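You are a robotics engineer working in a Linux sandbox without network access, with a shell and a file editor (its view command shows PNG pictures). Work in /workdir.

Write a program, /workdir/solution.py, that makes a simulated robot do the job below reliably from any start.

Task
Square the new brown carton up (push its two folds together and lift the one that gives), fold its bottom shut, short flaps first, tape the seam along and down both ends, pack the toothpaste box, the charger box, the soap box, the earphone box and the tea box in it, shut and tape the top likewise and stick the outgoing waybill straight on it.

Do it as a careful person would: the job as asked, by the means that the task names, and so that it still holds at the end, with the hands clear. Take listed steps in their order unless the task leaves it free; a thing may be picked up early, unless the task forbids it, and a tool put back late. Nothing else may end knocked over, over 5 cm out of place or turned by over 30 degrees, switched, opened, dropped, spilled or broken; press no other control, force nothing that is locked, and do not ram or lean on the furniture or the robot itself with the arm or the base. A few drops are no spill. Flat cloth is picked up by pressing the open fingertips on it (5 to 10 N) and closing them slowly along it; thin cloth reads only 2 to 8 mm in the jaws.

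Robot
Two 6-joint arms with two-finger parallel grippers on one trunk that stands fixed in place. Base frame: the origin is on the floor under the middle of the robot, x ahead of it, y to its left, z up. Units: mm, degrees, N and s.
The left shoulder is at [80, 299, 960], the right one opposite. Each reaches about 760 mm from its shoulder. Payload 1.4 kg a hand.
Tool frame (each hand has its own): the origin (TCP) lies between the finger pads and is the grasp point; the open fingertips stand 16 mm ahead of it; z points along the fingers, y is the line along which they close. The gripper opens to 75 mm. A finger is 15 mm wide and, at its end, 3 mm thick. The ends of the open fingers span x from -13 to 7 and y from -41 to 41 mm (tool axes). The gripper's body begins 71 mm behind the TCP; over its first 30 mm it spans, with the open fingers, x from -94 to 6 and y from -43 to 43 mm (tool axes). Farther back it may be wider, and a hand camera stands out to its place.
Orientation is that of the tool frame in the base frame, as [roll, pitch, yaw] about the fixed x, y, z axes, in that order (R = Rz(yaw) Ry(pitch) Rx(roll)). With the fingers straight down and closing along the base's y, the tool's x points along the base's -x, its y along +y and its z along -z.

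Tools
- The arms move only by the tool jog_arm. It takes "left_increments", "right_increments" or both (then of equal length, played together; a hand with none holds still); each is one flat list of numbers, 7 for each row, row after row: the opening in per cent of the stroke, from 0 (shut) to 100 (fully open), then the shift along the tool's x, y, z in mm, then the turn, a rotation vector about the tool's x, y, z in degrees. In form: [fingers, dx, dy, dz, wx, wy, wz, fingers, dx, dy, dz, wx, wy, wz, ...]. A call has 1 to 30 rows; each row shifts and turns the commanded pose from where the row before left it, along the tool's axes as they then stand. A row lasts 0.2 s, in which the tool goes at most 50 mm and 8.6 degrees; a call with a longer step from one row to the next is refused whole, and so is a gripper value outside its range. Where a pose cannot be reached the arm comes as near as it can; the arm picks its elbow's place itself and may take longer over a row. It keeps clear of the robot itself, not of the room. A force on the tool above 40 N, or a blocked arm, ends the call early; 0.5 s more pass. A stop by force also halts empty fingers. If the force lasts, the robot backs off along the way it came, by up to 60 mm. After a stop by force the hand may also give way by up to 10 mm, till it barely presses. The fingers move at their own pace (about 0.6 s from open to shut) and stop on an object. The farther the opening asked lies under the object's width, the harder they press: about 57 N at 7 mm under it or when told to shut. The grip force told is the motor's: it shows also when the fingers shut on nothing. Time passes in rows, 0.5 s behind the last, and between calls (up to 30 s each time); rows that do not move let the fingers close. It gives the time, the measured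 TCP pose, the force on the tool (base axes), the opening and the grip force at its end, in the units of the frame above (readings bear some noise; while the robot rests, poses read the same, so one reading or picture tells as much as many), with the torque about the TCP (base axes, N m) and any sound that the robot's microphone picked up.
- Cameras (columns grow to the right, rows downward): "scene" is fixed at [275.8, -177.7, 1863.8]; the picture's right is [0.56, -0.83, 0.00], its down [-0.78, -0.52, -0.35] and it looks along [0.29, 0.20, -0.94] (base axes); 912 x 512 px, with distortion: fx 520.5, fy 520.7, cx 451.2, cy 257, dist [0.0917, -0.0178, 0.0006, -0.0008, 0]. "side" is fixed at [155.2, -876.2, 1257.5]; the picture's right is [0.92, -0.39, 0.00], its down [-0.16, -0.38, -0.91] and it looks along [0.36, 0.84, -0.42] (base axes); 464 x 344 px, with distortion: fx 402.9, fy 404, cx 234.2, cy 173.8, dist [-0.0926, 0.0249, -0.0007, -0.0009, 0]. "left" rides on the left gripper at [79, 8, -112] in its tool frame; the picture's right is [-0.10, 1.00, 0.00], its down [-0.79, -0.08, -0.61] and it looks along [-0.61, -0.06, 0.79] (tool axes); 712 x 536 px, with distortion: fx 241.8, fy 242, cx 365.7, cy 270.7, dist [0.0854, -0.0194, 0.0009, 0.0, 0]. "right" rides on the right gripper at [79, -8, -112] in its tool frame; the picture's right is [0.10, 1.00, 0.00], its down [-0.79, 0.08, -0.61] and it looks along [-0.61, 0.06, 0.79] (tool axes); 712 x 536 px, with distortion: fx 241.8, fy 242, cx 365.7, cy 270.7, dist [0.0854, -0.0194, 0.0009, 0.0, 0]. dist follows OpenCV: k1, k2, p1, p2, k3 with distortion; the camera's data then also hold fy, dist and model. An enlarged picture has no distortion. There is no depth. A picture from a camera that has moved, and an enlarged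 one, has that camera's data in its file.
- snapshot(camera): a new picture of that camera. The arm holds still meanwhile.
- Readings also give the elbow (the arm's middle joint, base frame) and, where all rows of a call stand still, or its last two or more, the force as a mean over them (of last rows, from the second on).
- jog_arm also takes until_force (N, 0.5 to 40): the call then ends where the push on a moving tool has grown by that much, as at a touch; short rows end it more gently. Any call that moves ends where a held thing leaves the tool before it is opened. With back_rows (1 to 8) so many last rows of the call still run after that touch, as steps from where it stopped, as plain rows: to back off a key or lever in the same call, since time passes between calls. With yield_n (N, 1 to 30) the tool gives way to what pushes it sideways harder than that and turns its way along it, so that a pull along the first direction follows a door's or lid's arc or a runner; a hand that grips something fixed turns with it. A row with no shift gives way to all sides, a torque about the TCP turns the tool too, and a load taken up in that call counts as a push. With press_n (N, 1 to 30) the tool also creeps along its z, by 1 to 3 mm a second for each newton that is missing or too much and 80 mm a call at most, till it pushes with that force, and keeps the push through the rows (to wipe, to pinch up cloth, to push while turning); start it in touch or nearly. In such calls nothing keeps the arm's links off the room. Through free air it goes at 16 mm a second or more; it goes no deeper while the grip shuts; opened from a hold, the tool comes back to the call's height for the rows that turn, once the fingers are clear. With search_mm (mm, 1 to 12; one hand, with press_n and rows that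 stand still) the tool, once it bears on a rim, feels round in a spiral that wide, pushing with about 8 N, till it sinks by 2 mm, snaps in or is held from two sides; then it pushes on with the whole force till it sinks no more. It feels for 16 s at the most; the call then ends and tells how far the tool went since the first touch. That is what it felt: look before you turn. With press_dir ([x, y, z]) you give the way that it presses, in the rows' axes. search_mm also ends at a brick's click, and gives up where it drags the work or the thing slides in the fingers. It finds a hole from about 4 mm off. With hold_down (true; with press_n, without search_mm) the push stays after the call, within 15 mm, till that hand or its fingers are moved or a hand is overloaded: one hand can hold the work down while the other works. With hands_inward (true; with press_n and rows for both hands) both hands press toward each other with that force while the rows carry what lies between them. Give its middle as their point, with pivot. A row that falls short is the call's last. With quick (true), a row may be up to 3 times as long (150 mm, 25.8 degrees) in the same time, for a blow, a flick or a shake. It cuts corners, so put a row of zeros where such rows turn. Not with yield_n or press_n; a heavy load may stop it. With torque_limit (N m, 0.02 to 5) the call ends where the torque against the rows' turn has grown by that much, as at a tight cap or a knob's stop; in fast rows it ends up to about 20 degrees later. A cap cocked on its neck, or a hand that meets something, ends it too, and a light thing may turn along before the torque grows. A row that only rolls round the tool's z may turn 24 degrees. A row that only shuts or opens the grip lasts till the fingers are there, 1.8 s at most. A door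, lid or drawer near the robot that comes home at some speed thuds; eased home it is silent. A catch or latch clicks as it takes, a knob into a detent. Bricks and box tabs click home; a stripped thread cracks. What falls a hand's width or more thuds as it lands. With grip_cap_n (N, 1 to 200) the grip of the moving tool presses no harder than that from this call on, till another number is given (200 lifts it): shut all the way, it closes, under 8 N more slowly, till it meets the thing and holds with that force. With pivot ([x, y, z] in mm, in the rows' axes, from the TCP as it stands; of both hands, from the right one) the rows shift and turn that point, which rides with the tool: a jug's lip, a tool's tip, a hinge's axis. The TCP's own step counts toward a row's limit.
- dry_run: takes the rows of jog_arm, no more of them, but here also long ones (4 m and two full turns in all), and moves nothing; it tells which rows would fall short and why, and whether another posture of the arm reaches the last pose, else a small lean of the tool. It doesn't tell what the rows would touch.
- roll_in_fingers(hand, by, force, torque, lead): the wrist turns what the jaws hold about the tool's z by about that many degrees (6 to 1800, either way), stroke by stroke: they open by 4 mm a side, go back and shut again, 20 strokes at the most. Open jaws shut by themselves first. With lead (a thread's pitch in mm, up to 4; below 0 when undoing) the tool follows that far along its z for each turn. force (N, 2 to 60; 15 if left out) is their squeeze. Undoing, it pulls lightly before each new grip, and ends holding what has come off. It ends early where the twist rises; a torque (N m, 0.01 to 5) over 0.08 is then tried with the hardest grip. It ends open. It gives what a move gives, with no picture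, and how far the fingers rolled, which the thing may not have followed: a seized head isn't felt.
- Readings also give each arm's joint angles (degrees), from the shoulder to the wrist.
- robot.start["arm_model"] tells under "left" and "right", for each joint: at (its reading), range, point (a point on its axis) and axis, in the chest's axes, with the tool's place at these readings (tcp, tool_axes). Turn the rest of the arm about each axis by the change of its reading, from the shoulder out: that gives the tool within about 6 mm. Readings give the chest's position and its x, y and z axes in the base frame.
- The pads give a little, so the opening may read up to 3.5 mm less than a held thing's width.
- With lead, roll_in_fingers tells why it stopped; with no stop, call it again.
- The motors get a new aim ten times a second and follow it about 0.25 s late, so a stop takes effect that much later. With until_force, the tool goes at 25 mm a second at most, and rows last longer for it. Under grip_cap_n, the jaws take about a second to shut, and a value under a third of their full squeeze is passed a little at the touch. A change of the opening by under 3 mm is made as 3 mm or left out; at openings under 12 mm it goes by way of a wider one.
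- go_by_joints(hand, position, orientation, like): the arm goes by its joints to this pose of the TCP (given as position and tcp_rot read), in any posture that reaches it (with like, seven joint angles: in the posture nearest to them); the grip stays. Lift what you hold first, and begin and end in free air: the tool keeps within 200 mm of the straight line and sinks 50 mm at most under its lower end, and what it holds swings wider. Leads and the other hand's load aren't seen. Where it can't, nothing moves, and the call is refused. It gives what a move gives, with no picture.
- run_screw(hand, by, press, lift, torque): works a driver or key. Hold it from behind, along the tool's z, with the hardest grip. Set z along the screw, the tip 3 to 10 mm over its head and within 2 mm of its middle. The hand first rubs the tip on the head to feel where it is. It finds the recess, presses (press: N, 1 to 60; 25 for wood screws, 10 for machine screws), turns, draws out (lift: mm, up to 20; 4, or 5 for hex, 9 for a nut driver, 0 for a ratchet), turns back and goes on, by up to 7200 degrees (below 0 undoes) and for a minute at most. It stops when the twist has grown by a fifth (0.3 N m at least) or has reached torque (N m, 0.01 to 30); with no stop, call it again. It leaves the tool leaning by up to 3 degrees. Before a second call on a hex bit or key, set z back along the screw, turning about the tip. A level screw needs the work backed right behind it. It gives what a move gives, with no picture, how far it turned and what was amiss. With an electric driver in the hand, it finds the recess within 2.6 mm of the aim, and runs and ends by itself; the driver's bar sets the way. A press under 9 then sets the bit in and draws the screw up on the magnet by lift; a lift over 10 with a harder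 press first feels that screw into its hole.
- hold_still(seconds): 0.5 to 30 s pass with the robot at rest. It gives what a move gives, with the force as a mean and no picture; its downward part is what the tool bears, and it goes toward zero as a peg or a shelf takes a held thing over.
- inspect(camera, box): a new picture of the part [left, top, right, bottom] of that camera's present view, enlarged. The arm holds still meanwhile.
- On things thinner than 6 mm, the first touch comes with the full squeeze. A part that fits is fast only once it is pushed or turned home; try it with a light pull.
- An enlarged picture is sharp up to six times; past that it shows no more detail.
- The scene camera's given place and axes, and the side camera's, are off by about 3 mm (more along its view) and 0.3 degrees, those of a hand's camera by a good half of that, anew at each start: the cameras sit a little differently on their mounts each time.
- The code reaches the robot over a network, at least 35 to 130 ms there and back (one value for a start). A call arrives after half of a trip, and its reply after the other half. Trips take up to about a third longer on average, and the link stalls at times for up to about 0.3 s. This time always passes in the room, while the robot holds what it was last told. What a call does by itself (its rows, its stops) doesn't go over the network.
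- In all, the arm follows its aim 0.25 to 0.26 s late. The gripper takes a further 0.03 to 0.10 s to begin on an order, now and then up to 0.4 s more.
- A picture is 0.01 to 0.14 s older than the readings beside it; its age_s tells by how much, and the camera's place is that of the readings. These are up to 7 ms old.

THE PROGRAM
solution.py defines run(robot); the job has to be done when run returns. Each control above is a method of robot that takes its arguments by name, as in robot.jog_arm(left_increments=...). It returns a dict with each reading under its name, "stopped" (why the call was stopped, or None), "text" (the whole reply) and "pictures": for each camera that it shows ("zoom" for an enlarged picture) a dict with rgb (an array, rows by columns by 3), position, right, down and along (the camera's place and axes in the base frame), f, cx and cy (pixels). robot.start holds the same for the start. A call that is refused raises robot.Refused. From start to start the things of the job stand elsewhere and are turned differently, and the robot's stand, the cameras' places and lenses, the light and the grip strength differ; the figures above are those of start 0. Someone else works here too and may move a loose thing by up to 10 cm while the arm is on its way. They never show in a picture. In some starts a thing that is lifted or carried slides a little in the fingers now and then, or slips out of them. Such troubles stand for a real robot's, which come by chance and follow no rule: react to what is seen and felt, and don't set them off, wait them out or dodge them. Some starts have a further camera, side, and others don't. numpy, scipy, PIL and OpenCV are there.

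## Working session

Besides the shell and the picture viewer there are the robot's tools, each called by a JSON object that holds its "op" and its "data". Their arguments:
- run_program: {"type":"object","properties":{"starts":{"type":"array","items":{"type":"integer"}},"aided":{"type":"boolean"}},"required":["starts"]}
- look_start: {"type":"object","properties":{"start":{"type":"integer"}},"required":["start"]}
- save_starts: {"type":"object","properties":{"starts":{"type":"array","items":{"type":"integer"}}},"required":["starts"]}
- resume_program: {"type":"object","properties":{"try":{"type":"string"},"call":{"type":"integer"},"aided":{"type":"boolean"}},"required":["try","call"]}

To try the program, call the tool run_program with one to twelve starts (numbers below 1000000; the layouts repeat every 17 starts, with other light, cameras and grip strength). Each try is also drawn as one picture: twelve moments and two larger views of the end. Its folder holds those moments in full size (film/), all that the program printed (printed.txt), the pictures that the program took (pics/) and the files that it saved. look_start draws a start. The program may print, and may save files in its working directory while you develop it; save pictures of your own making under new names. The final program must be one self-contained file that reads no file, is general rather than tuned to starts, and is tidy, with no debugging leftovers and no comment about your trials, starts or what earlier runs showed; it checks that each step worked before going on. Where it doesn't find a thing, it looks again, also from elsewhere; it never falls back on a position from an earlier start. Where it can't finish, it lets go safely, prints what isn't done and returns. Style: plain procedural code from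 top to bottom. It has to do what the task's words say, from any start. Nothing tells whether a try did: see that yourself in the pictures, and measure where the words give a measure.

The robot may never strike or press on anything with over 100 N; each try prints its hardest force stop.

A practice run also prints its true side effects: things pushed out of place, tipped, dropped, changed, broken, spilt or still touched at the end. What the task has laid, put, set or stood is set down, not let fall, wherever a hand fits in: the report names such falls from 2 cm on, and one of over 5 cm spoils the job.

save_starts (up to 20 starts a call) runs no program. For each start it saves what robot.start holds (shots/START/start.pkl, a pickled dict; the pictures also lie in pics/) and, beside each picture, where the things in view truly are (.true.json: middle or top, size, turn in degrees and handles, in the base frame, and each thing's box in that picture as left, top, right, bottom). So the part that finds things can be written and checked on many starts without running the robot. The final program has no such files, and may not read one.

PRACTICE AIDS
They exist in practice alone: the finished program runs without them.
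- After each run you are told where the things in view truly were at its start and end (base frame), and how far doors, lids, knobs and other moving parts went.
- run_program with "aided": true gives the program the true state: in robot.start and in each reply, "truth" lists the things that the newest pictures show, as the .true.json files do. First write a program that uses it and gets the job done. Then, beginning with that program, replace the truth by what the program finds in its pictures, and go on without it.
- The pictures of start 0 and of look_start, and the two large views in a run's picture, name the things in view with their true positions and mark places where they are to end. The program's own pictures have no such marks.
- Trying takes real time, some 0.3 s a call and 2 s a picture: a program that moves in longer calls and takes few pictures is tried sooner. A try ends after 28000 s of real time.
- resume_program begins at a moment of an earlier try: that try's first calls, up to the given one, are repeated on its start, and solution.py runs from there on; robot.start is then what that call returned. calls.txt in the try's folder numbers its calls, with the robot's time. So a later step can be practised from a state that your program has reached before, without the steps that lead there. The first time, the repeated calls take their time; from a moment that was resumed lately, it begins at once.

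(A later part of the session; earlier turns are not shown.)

```bash
cd /workdir && wc -l src/*.py && cat solution.py && cat src/h_flaps.py
```

```text
  106 src/a_base.py
  361 src/b_arm.py
   66 src/c_carton.py
   74 src/c_room.py
  157 src/d_see.py
  306 src/e_find.py
  270 src/g_open.py
  219 src/h_flaps.py
   83 src/i_pick.py
  152 src/j_tape.py
   99 src/k_pack.py
  134 src/l_label.py
   43 src/m_run.py
 2070 total
import sys; sys.path.insert(0,'/workdir/dev')
from aid import *
def run(robot):
    restore(robot,'108_start28/s3');lib.STEPS=STEPS[:99]
    quiet(robot,lambda:lib.run(robot,3))


# ---------------------------------------------------------------- folding the flaps
# A style of folding is the hand's rotation and the point of it that pushes.

FLEX = 0.7      # mm by which fingers and card give for each N, unseen by the motors
FOLDER = ('left', 'right', 'right', 'left')
PUSH_SPOTS = ((0, 58), (-8, 58), (-10, 58), (0, 58))
OVERBENT = 146


def touching(k, style, fold, force=0):
    """The pose in which the hand rests on a flap that is folded thus, and its push."""
    box = STATE['carton']
    frame = box['pose'] @ flap_frame(k, fold, box['corner'])
    return on_face(frame @ shift(0, -FLEX * force), style[0], PUSH_SPOTS[k], style[1]), -force * frame[:3, 1]


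def on_flap(k, style, fold, force=0):
    T, push = touching(k, style, fold, force)
    return eased(FOLDER[k], T, style[1]), push


def folding_ways(k, last):
    """The styles in which a flap can be folded this far, the folds and poses that they pass, and their scores.

    Past square the shut fingers push. Otherwise the upper one of the open fingers does, and the lower one ends on the wall.
    """
    box, hand = STATE['carton'], FOLDER[k]
    wall = (box['pose'] @ wall_frame(k))[:3, :3]
    if last == OVERBENT:
        styles = [(lean(heading(-wall[:, 1]), tilt, spin + half), TIP)
                  for tilt in range(-20, 41, 10) for spin in range(-30, 31, 10) for half in (0, 180)]
    else:
        styles = [(wall @ rot(X, -tilt) @ rot(Y, slant) @ axes(-Z, flip * Y), TIP - 39 * flip * Y)
                  for tilt in (32, 38) for slant in range(-40, 41, 10) for flip in (1, -1)]
    folds, gap = [-22, 20, *np.arange(last, 45, -20)[::-1]], 75 * (last != OVERBENT)
    ways = np.array([eased(hand, [touching(k, style, fold)[0] for fold in folds], style[1]) for style in styles])
    states = [surroundings('carton') + panels(with_folds(box, [k], max(fold, 0))) for fold in folds]
    if k == 1 and gap:
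        states[-1] += [panels(with_folds(box, [3], fold))[7] for fold in (30, 60)]
    scores = [rate(hand, ways[:, j:j + 1], state, gap) for j, state in enumerate(states)]
    return styles, folds, ways, np.min(scores + [clearance(hand, posture(hand, ways[:, -1]), panels(box)[k:k + 1], 0) + 12], 0)


def pinching(held, grip, bend):
    return STATE['carton']['pose'] @ flap_frame(held, bend) @ grip


def brace(k, fold):
    """The unbraced carton would shear under the first push; leaning the pinched flap in presses its free end on the table."""
    return np.interp(fold, (30, 80), (18, 8)) * (k == 0)


def beside(hand, ways, others):
    """A score for how far each way stays from the other arm; a soft arm is told to go well beyond where it stands."""
    gaps = np.min([clearance(hand, q, [], 40, None, other) for q, other in zip(posture(hand, ways).transpose(1, 0, 2), others)], 0)
    return np.minimum(gaps, gaps / 3)


def overall(*scores):
    """The least of these scores, with a little regard for the others."""
    scores = np.minimum(25, np.broadcast_arrays(*scores))
    return scores.min(0) + scores.sum(0) / 20


def push_flap(k, style, last, anchor):
    """Folds a flap step by step, going on only when the fingers have caught up. anchor gives the other hand's station."""
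    hand, fold = FOLDER[k], 36
    ARM[hand]['point'] = style[1]
    follow(10, **{hand: on_flap(k, style, 0)})
    for _ in range(20):
        push = on_flap(k, style, fold, 7.5 + 1.5 * (k > 1))
        if not follow(12, **{hand: push, other_hand(hand): anchor(fold, push[1] * [1, 1, 0])}):
            break
        report('flap %d %d' % (k, fold))
        _, lag, out = (off_aim(hand) - off_aim(other_hand(hand)) * [1, 1, 0]) @ (STATE['carton']['pose'] @ flap_frame(k, fold))[:3, :3]
        caught_up = lag < 6 + 3 * (fold == 88) and out > -10
        if caught_up and fold == last:
            STATE['carton'] = with_folds(STATE['carton'], [k], 90)
            return
        trim(hand, gain=0.7)
        trim(other_hand(hand), Z, 0.6, turning=False)
        fold = min(last, fold + 13 * caught_up)
    fail('a flap does not fold')


def flap_grips(s):
    return [pose([s, BOARD / 2, 56], rot(Y, slant) @ axes(-Z, flip * Y)) for slant in range(-70, 71, 5) for flip in (1, -1)]


def true_up():
    """Pinches both short flaps and twists the standing carton square; it has sagged while it lay."""
    for _ in range(3):
        box, ways = STATE['carton'], {}
        if box['corner'] > 85.5:
            return
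        for k, hand in enumerate(HANDS):
            tries = np.array([[box['pose'] @ flap_frame(k, 0, corner) @ grip for corner in (box['corner'], 102, 90)] for grip in flap_grips(0)])
            tries = np.concatenate([lifted(hand, 45, tries[:, :1]), tries, lifted(hand, 45, tries[:, 2:])], 1)
            free = surroundings('carton') + panels(box)[6:8]
            ways[hand] = choose('pinch a short flap', tries, overall(rate(hand, tries, free, 45), 25 + 20 * tries[:, 1, 2, 2] ** 2 - 20))
        bring({hand: way[0] for hand, way in ways.items()}, 60)
        if carton_moved():
            continue
        follow(12, **{hand: way[1] for hand, way in ways.items()})
        settle(*HANDS)
        fingers(5, left=0, right=0)
        report('pinched')
        for k in (2, 3):
            follow(8, 3, **{hand: way[k] for hand, way in ways.items()})
            report('twisted')
            wait(5 if k == 2 else 0.5)
        fingers(4, left=40, right=40)
        follow(15, **{hand: way[4] for hand, way in ways.items()})
        STATE['carton'] = {**box, 'corner': 88}
        withdraw(corner=6)
    if STATE['carton']['corner'] < 83:
        fail('the carton does not stay square')


def fold_pinching(k, last, held, s, lock=0):
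    """Folds a flap while the other hand holds the light carton by a standing flap, which it then bends in by `lock` over it."""
    box, hand = STATE['carton'], FOLDER[k]
    holder = other_hand(hand)
    styles, folds, ways, scores = folding_ways(k, last)
    grips = flap_grips(s)
    standing = box['pose'] @ flap_frame(held, box['flaps'][held], box['corner'])
    free = surroundings('carton') + [panels(box)[4 + j] for j in range(4) if j != held]
    grip_scores = overall(rate(holder, [[lifted(holder, 45, standing @ grip), standing @ grip] for grip in grips], free, 45),
                          rate(holder, [[pinching(held, grip, bend) for bend in (brace(k, 0), lock / 2, lock)] for grip in grips], free, 4))
    pairs = [(i, j) for j in np.flatnonzero(grip_scores > -2) for i in np.argsort(-scores)[:25]]
    gaps = {j: beside(hand, ways, [as_obstacle(holder, posture(holder, pinching(held, grips[j], brace(k, fold) + lock * (fold == last))), 20)
                                   for fold in folds]) for j in {j for _, j in pairs}}
    i, j = choose('fold a flap', pairs, [overall(scores[i], grip_scores[j], gaps[j][i]) for i, j in pairs])
    print('   apart', [round(scores[i]), round(grip_scores[j]), round(gaps[j][i])])
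    style, grip = styles[i], grips[j]
    bring({hand: ways[i][0], holder: lifted(holder, 45, standing @ grip)}, {hand: 100 * (last != OVERBENT), holder: 60})
    if carton_moved():
        return fold_pinching(k, last, held, s, lock)
    follow(12, **{holder: standing @ grip})
    settle(holder)
    fingers(5, **{holder: 0})
    report('pinched %.1f' % finger_gap(holder))
    if not 1 < finger_gap(holder) < 7:
        fail('the flap is not between the fingers')
    follow(8, 4, **{holder: (pinching(held, grip, brace(k, 0)), -5 * Z)})
    report('braced')
    STATE['carton'] = {**box, 'corner': 90}
    push_flap(k, style, last, lambda fold, push: (pinching(held, grip, brace(k, fold)), -push - 5 * Z))
    if lock:
        for bend in np.linspace(0, lock, 4)[1:]:
            follow(8, 3, **{holder: (pinching(held, grip, bend), -8 * Z)})
            trim(holder, Z, 0.6, turning=False)
            report('lock')
    pinch = pinching(held, grip, brace(k, last) + 0.55 * lock)
    if k < 2:
        wait(12)
        relax(hand)
        follow(12, 3, **{hand: off_flap(k, style, last), holder: pinch})
    relax(holder)
    follow(**{holder: pinch})
    fingers(4, **{holder: 30})
    follow(15, **{holder: [pinch @ shift(z=-35), lifted(holder, 25, pinch @ shift(z=-35))]})
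    STATE['carton'] = with_folds(STATE['carton'], [held], 0.55 * lock)
    return style


def fold_pressing(k):
    """Folds a long flap and stays on it, while the other hand holds the carton where it has just folded one."""
    hand = FOLDER[k]
    styles, folds, ways, scores = folding_ways(k, 88)
    gaps = beside(hand, ways, [other_arm(hand)] * len(folds))
    i = choose('fold a flap', range(len(styles)), overall(scores, gaps))
    print('   apart', [round(scores[i]), round(gaps[i])])
    travel(hand, ways[i][0], surroundings(), 100)
    settle(hand)
    pressing = ARM[other_hand(hand)]['aim']
    push_flap(k, styles[i], 88, lambda fold, push: (pressing, -push - 11 * Z))
    return styles[i]


def off_flap(k, style, last):
    """The stations by which the fingers let a flap spring back and leave it."""
    return [on_flap(k, style, last - 25, 4), on_flap(k, style, 0.55 * last), lifted(FOLDER[k], 35, on_flap(k, style, 0.3 * last)[0])]


def withdraw(flaps=(), corner=1.0):
    for hand in HANDS:
        ARM[hand]['point'] = TIP
        park(hand)
    find_carton(flaps, corner)
    report('rest')


def fold_short_flaps(packed):
    """They are bent far in, so that they stay down. Over the boxes there is room for that at one end only."""
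    true_up()
    fold_pinching(0, OVERBENT, 1, 0)
    withdraw()
    save('short0')
    if packed:
        fold_pinching(1, 92, 3, -85, lock=62)
    else:
        fold_pinching(1, OVERBENT, 3, -85)
    withdraw((3,))
    save('shorts')


def fold_long_flaps():
    far = fold_pinching(3, 88, 2, -25)
    near = fold_pressing(2)
    follow(left=on_flap(3, far, 88, 12), right=on_flap(2, near, 88, 12))
    wait(10)
    for hand in HANDS:
        relax(hand)
    follow(12, left=off_flap(3, far, 90), right=off_flap(2, near, 90))
    STATE['carton'] = with_folds(STATE['carton'], (2, 3), 53)
    withdraw((2, 3))
```

{"op": "resume_program", "data": {"try": "108_start28", "call": 156, "aided": true}}

```text
start 28: the program ran to its end; ended at 754 s after 453 calls; force stops 1, the hardest at 54 N; side effects: none; picture: runs/109_start28/film.png
truly, at the start (base frame, mm): new brown carton middle [408.0, 67.0, 752.0], turned -105.0 degrees; toothpaste box middle [276.0, 359.0, 767.0], turned 95.0 degrees; new brown carton inside top [365.0, 79.0, 828.0], turned -105.0 degrees; charger box middle [364.0, 342.0, 767.0], turned -57.0 degrees; soap box middle [567.0, 417.0, 765.0], turned -71.0 degrees; earphone box middle [491.0, 238.0, 764.0], turned 88.0 degrees; tea box middle [453.0, 465.0, 770.0], turned 150.0 degrees; outgoing waybill middle [359.0, -446.0, 825.0], turned -64.0 degrees; new brown carton back bottom flap middle [283.0, -54.0, 761.0], turned to 0.0 degrees (shut 90.0, open 0.0); new brown carton right bottom flap middle [278.0, -89.0, 754.0], turned to -0.0 degrees (shut 90.0, open 0.0); new brown carton front bottom flap middle [323.0, 90.0, 752.0], turned to 0.0 degrees (shut 90.0, open 0.0); new brown carton back wall middle [369.0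, -78.0, 761.0], turned to 178.0 degrees (shut 90.0, open 0.0); new brown carton left bottom flap middle [336.0, 123.0, 758.0], turned to 0.0 degrees (shut 90.0, open 0.0); new brown carton right wall middle [360.0, -112.0, 754.0], turned to 2.0 degrees (shut 90.0, open 0.0); new brown carton left wall middle [418.0, 101.0, 758.0], turned to 2.0 degrees (shut 90.0, open 0.0); new brown carton back top flap middle [455.0, -101.0, 761.0], turned to 0.0 degrees (shut 90.0, open 0.0)
truly, at the end (base frame, mm): new brown carton middle [465.0, 2.0, 802.0], turned -39.0 degrees; toothpaste box middle [428.0, -15.0, 774.0], turned -44.0 degrees; new brown carton inside top [416.0, -57.0, 758.0], turned -39.0 degrees; charger box middle [364.0, 342.0, 767.0], turned -57.0 degrees; soap box middle [567.0, 417.0, 765.0], turned -71.0 degrees; earphone box middle [491.0, 238.0, 764.0], turned 88.0 degrees; tea box middle [453.0, 465.0, 770.0], turned 150.0 degrees; outgoing waybill middle [359.0, -446.0, 825.0], turned -64.0 degrees; new brown carton back top flap middle [370.0, -118.0, 891.0], turned to 0.9 degrees (shut 90.0, open 0.0); label feeder middle [391.0, -430.0, 787.0], turned -64.0 degrees; new brown carton back wall middle [370.0, -119.0, 802.0], turned to 91.4 degrees (shut 90.0, open 0.0); new brown carton left top flap middle [330.0, 13.0, 887.0], turned to -0.9 degrees (shut 90.0, open 0.0); door lever middle [89.0, 572.0, 1021.0], turned to -0.0 degrees (shut 0.0, open 40.0); new brown carton left wall middle [331.0, 13.0, 802.0], turned to 88.6 degrees (shut 90.0, open 0.0); new brown carton right top flap middle [504.0, -130.0, 887.0], turned to -1.4 degrees (shut 90.0, open 0.0); new brown carton back bottom flap middle [394.0, -89.0, 752.0], turned to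 90.0 degrees (shut 90.0, open 0.0)
truly, parts that move: new brown carton back bottom flap turns from 90 (shut) to 0 (open) degrees: 0 at the start, -10.6 to 90.4 on the way, 90 at the end; new brown carton right bottom flap turns from 90 (shut) to 0 (open) degrees: -0 at the start, -0.2 to 145.2 on the way, 89.9 at the end; new brown carton front bottom flap turns from 90 (shut) to 0 (open) degrees: 0 at the start, 0 to 90.4 on the way, 90.2 at the end; new brown carton back wall turns from 90 (shut) to 0 (open) degrees: 178 at the start, 45 to 178 on the way, 91.4 at the end; new brown carton left bottom flap turns from 90 (shut) to 0 (open) degrees: 0 at the start, 0 to 150.3 on the way, 89.9 at the end; new brown carton right wall turns from 90 (shut) to 0 (open) degrees: 2 at the start, 2 to 135 on the way, 88.6 at the end; new brown carton left wall turns from 90 (shut) to 0 (open) degrees: 2 at the start, 2 to 105.8 on the way, 88.6 at the end; new brown carton back top flap turns from 90 (shut) to 0 (open) degrees: 0 at the start, -0.3 to 7.7 on the way, 0.9 at the end
STEP 7 pack the boxes | cuts 2 retries 0 | Stopped: the charger box cannot be gripped.
```

```bash
cd /workdir && cat dev/aid.py && cat src/m_run.py && grep -n "" runs/109_start28/log.txt | sed -n 1,40p | cut -c1-220
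```

```text
from lib import *
import lib, pickle, time
from PIL import Image
np.set_printoptions(precision=1,suppress=True,linewidth=170)
ERR16={'left':np.array([0.02,0.13,0.12,-0.37,-0.12,-0.43,-2.,0.09,-0.53]),'right':np.array([0.43,0.36,-0.42,0.25,0.94,-1.0,0.32,0.8,0.])}
TR={}
def truths(cams=('scene','side')):
    seen={}
    for c in cams:
        try: seen.update({t['name']:t for t in STATE['robot'].snapshot(camera=c)['truth']})
        except STATE['robot'].Refused: pass
    TR.update(seen);return seen
def true_carton():
    """in the frame whose z points to the bottom end (or the top, once STATE['flipped']), x towards the left wall"""
    t=truths();n='new brown carton';get=lambda s:t.get((n+' '+s).strip())
    sides=['left','right','back','front']
    P=[get('left wall'),get('right wall'),get('back wall'),get('')]+[get(f'{s} {e} flap') for e in('bottom','top') for s in sides]
    old=STATE.get('true flaps',np.zeros(8));fl=np.array([p['now'] if p else o for p,o in zip(P[4:],old)]);STATE['true flaps']=fl
    th=P[0]['now'] if P[0] else P[1]['now'] if P[1] else 180-P[2]['now'] if P[2] else STATE.get('true corner',90.);STATE['true corner']=th
    # x to the left wall, z to the bottom: y points from the back wall to the front wall
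    order=[0,1,3,2];P=[P[4*j+i] for j in range(3) for i in order];fl=fl[[0,1,3,2,4,5,7,6]]
    C=np.array([b[0] for b in panels(carton(np.eye(4),th,fl))]);k=[i for i,p in enumerate(P) if p]
    A=C[k];B=np.array([P[i]['centre'] for i in k])
    R=Rotation.align_vectors(B-B.mean(0),A-A.mean(0))[0].as_matrix();T=pose(B.mean(0)-R@A.mean(0),R)
    if STATE.get('flipped'):T=T@pose([0,0,0],rot(X,180));th=180-th;fl=fl[[4,5,7,6,0,1,3,2]]
    return carton(T,th,fl)
def report(tag):
    if 'truth' not in STATE['reply']:return print(tag,*[off_aim(h).round().astype(int) for h in HANDS])
    try:b=true_carton()
    except Exception as e:return print(tag,'no truth')
    T=b['pose']
    print(tag,'th',round(b['corner'],1),T[:3,3].round().astype(int),'az %.0f'%heading(T[:3,0]),'xz %.0f'%(100*T[2,0]),'Z',(T[:3,2]*100).round().astype(int),'fl',b['flaps'][:4].round().astype(int),*[off_aim(h).round().astype(int) for h in HANDS],'give',*[int(np.linalg.norm(ARM[h]['sent'][:3,3]-reading(h)[:3,3])) for h in HANDS],*STATE['heard']);STATE['heard'].clear()
    return b
def fake_find():
    b=report('seen');T=b['pose'];az=heading(T[:3,0]);R=rot(Z,-az)@T[:3,:3]
    a=np.degrees(np.arctan2(R[2,1],R[1,1]));STATE['carton']=set_down(b,T[:2,3],rot(Z,az)@rot(X,90*round(a/90)));return STATE['carton']
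def hook():
    lib.report=report;lib.save=save
def save(name='state'):
    STATE.pop('last views',None)
    for v in STATE['whole'].values():v.pop('tint',None)
    pickle.dump((ARM,THINGS,{k:v for k,v in STATE.items() if k not in('robot','reply')}),open(name+'.pkl','wb'));print('saved',name,'at',STATE['reply']['clock'])
def restore(robot,path):
    begin(robot);hook();a,t,s=pickle.load(open('/workdir/runs/'+path+'.pkl','rb'));ARM.update(a);THINGS.update(t);STATE.update(s)
def _proj(c,P):
    q=(np.atleast_2d(P)-c['position'])@np.array([c['right'],c['down'],c['along']]).T
    return q[:,:2]/q[:,2:]*c['f']+[c['cx'],c['cy']]
def shots(name,P,r=200,cams=('side',)):
    for cam in cams:
        c=STATE.setdefault('cams',{}).get(cam)
        if c is None:c=STATE['cams'][cam]=STATE['robot'].snapshot(camera=cam)['pictures'][cam]
        u=_proj(c,P)[0];k=r*c['f']/np.linalg.norm(np.array(P)-c['position']);H,W=c['rgb'].shape[:2]
        p=STATE['robot'].inspect(camera=cam,box=[int(v) for v in(max(0,u[0]-k),max(0,u[1]-k),min(W,u[0]+k),min(H,u[1]+k))])['pictures']['zoom']
        Image.fromarray(p['rgb']).save(f'{name}_{cam}.png')
def check_things():
    tr=truths();o=[]
    for n,T in THINGS.items():
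        k={'gun':'blue tape gun','feeder':'outgoing waybill'}.get(n,n);at={'gun':[93.9,16.4,0],'feeder':[-36,0,0]}.get(n,[0,0,0])
        if k in tr:o+=[n[:5],np.r_[(xf(T,at)-tr[k]['centre'])[:2],wrap(heading(T[:,0])-tr[k]['yaw']-90*(n=='feeder'),180)].round().astype(int)]
    print(*o)
def check_gun(grip):
    g=truths(('scene','side','right')).get('blue tape gun');G=where('right')@inv(grip)
    if g:print('   gun true-model (gun axes)',G[:3,:3].T@(g['centre']-xf(G,[93.9,16.4,29])),g.get('tilt'))
def snap(name,cam):
    Image.fromarray(STATE['robot'].snapshot(camera=cam)['pictures'][cam]['rgb']).save(name+'.png')
def ends(tag='',hands=(('left',1),('right',-1))):
    C=STATE['carton']['pose']
    for hand,s in hands:
        target=xf(C,[112*s,0,20])
        turns=[lean(heading(-s*C[:3,0])+o,t,sp) for o in range(-60,61,15) for t in (30,40,50,60,70) for sp in range(-180,180,30)]
        poses=np.array([placed(target-d*R@SIGHT,R,CAMERA_AT) for R in turns for d in (200,240)])
        sc=rate(hand,poses[:,None],surroundings(),75)
        k=np.argmax(np.minimum(sc,10)+20*((poses[:,:3,:3]@SIGHT)@(-s*C[:3,0])))
        travel(hand,poses[k],surroundings(),100);wait(.6)
        shots(tag+'end',target,110,(hand,));park(hand)
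def fix_things(names=None,limit=30):
    tr=truths()
    for n in names or BOXES:
        if n in tr and n in THINGS and np.linalg.norm(THINGS[n][:2,3]-tr[n]['centre'][:2])>limit:
            THINGS[n]=pose([*tr[n]['centre'][:2],TABLE],rot(Z,tr[n]['yaw']));print('fixed',n)
def inside():
    b=true_carton();tr=truths(('scene','left'));C=inv(b['pose'])
    print('inside',*[(n[:3],(xf(C,tr[n]['centre'])+[0,0,47]).round().astype(int).tolist(),round(wrap(tr[n]['yaw']-heading(b['pose'][:3,0]),180)),tr[n].get('tilt')) for n in BOXES if n in tr and n not in THINGS])
def lab(tag,cams=('scene',),hand='right'):
    t=truths(('scene','side','right')).get('outgoing waybill')
    print(tag,t and (t['centre'],t['yaw'],t.get('tilt'),t['foot_top_z']),'gap',finger_gap('right'),off_aim('right').round(1),*STATE['heard']);STATE['heard'].clear()
    shots(tag,t['centre'] if t else xf(where('right'),[0,0,40]),100,cams)
    if hand:shots2(tag,hand,t['centre'] if t else xf(where('right'),[0,0,40]))
def shots2(tag,hand,P):
    v=look(hand,np.array(P,float),90);Image.fromarray(v['rgb']).save(tag+'_hand.png')
lib.lab=lab

import builtins,io
def quiet(robot,fn):
    """runs fn, writes the full log to log.txt and prints only a digest"""
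    hook();f=open('log.txt','w',buffering=1);L=[]
    def pr(*a,**k):
        b=io.StringIO();builtins.print(*a,file=b,**k);t=b.getvalue();f.write(t);L.append(t)
    lib.print=pr;globals()['print']=pr
    try:fn()
    except Exception:
        import traceback;pr(traceback.format_exc())
    finally:
        steps=[l for l in L if l.startswith('STEP')]
        builtins.print(steps[-1].strip() if steps else '','| cuts',sum(l.startswith('cut short') for l in L),'retries',sum(l.startswith('again') for l in L),'|',L[-1].split('Not done')[0][-400:])


# ---------------------------------------------------------------- the job

def get_ready():
    survey()
    STATE.update(home=THINGS['gun'], stand=gun_stand())
    move_gun(STATE['stand'])
    park('right')


def put_gun_back():
    move_carton(label_site(), 80)
    move_gun(STATE['home'])


STEPS = (('find the things and lay the tape gun ready', get_ready),
         ('square the carton up', square_up),
         ('stand it bottom up', lambda: stand_up(14)),
         ('fold the short bottom flaps', lambda: fold_short_flaps(False)),
         ('fold the long bottom flaps', fold_long_flaps),
         ('tape the bottom', tape_seam),
         ('turn the carton over', turn_over),
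         ('pack the boxes', pack),
         ('fold the short top flaps', lambda: fold_short_flaps(True)),
         ('fold the long top flaps', fold_long_flaps),
         ('tape the top', tape_seam),
         ('put the tape gun back', put_gun_back),
         ('stick the waybill on', stick_label))


def run(robot, first=0):
    if not first:
        begin(robot)
    for k, (name, step) in list(enumerate(STEPS))[first:]:
        print('STEP', k, name)
        try:
            step()
        except (RuntimeError, robot.Refused) as trouble:
            print(f'Stopped: {trouble}. Not done:', '; '.join(name for name, _ in STEPS[k:]))
            return
        save(f's{k + 1}')
    print('Done.')
1:STEP 3 fold the short bottom flaps
2:pinch a short flap 12 28
3:pinch a short flap 25 37
4:pinched th 78.4 [400 -63 877] az 140 xz 0 Z [  0   0 100] fl [0 0 0 1] [ 0  0 -1] [ 1  1 -3] give 2 7
5:twisted th 100.0 [400 -64 878] az 141 xz -1 Z [ -1   0 100] fl [1 0 0 1] [ 0 -2  0] [ 2  0 -1] give 2 3
6:twisted th 88.9 [400 -63 877] az 141 xz 0 Z [  0   0 100] fl [0 0 0 1] [ 1  0 -1] [ 1  1 -3] give 3 6
7:  found [395. -60.] 140.5 89.5 [0. 0. 0. 0. 0. 0. 0. 0.] 0.9
8:rest th 88.9 [400 -64 876] az 140 xz 0 Z [  0   0 100] fl [0 0 0 1] [-1  0  0] [0 0 0] give 5 5
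9:fold a flap 11 (np.int64(76), np.int64(45))
10:   apart [9, 27, 14]
11:pinched 2.5 th 88.7 [399 -63 877] az 141 xz -0 Z [  0   0 100] fl [0 0 0 1] [ 1 -1  0] [-1  1  3] give 6 2
12:braced th 89.2 [398 -63 876] az 140 xz -0 Z [  0   0 100] fl [ 0 17  0  1] [ 1 -1  0] [-2  0  1] give 6 31
13:flap 0 36 th 88.9 [398 -62 877] az 141 xz 0 Z [  0   0 100] fl [49 17  0  1] [ -4   1 -13] [-3  4  0] give 36 58
14:flap 0 36 th 89.3 [399 -62 876] az 141 xz 0 Z [  0   0 100] fl [50 16  0  1] [  0   0 -11] [-3  3  0] give 39 56
15:flap 0 49 th 90.0 [399 -62 876] az 140 xz 0 Z [  0   0 100] fl [51 13  0  1] [-5  5  1] [-2  3  0] give 30 50
16:flap 0 62 th 90.0 [399 -63 876] az 141 xz -0 Z [  0   0 100] fl [68 11  0  1] [-5  4 -1] [-2  1  1] give 17 43
17:flap 0 75 th 90.1 [399 -63 876] az 141 xz -0 Z [  0   0 100] fl [84  8  0  1] [-5  4 -3] [ 0 -1  1] give 15 37
18:flap 0 88 th 90.2 [399 -63 876] az 141 xz -0 Z [  0   0 100] fl [99  7  0  1] [-6  5 -2] [ 1 -2  1] give 17 33
19:flap 0 101 th 90.3 [400 -62 876] az 141 xz -0 Z [  0   0 100] fl [109   7   0   1] [-1 -1 -1] [ 2 -3  1] give 25 31
20:flap 0 114 th 90.3 [400 -63 876] az 141 xz -0 Z [  0   0 100] fl [124   7   0   1] [-2  1 -4] [ 3 -3  1] give 28 30
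21:flap 0 127 th 90.2 [400 -63 876] az 141 xz 0 Z [  0   0 100] fl [138   7   0   1] [-4  4 -3] [ 3 -4  2] give 22 31
22:flap 0 140 th 90.0 [400 -63 876] az 140 xz 0 Z [  0   0 100] fl [149   7   0   1] [-4  5 -1] [ 3 -4  2] give 22 33
23:flap 0 146 th 89.0 [401 -63 876] az 141 xz 0 Z [  0   0 100] fl [150   7   0   1] [0 1 2] [ 5 -4  2] give 24 32
24:  found [396. -59.] 140.7 90.2 [90.  0.  0.  0.  0.  0.  0.  0.] 0.84
25:rest th 88.8 [401 -63 876] az 141 xz -0 Z [  0   0 100] fl [91  5  0  1] [-1  0  2] [-2  0  0] give 5 4
26:saved short0 at 333.7
27:fold a flap 15 (np.int64(66), np.int64(0))
28:   apart [12, 28, 22]
29:pinched 2.5 th 88.7 [399 -64 876] az 140 xz -0 Z [  0   0 100] fl [91  5  0  0] [ 0  1 -3] [ 1 -1 -2] give 3 6
30:braced th 88.6 [399 -64 877] az 140 xz 0 Z [  0   0 100] fl [91  5  0  0] [ 0  1 -5] [ 1 -1 -2] give 47 6
31:flap 1 36 th 87.4 [397 -64 876] az 139 xz -0 Z [  0   0 100] fl [91 49  0  0] [ 1  0 -4] [ -8   3 -12] give 22 36
32:flap 1 49 th 87.4 [397 -64 876] az 139 xz -0 Z [  0   0 100] fl [91 54  0  0] [ 0 -1 -4] [-6 -1 -4] give 27 29
33:flap 1 62 th 87.4 [397 -64 876] az 139 xz -0 Z [  0   0 100] fl [91 69  0  0] [ 1  0 -5] [-4  0 -6] give 33 18
34:flap 1 75 th 87.4 [397 -64 876] az 139 xz -0 Z [  0   0 100] fl [91 73  0  0] [ 0 -1 -5] [-1 -3  3] give 39 17
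35:flap 1 88 th 87.5 [397 -64 876] az 139 xz -0 Z [  0   0 100] fl [91 91  0  0] [ 0  0 -5] [ 1 -3  0] give 46 13
36:flap 1 101 th 87.5 [397 -64 876] az 139 xz -0 Z [  0   0 100] fl [ 91 109   0   0] [ 0  0 -5] [ 3 -6 -4] give 53 16
37:flap 1 114 th 88.0 [399 -63 876] az 140 xz -0 Z [  0   0 100] fl [ 91 120   0   0] [ 0  0 -5] [ 7 -6  0] give 60 17
38:flap 1 127 th 91.1 [402 -66 876] az 140 xz -0 Z [  0   0 100] fl [ 91 128   0   0] [ 0  1 -5] [21  1  8] give 66 22
39:flap 1 127 th 91.1 [402 -66 876] az 140 xz -0 Z [  0   0 100] fl [ 91 133   0   0] [ 0  1 -5] [ 9 -3 -2] give 66 17
40:flap 1 140 th 92.4 [404 -67 876] az 140 xz -0 Z [  0   0 100] fl [ 91 142   0   0] [ 0  0 -6] [ 4 -5 -2] give 70 14
```

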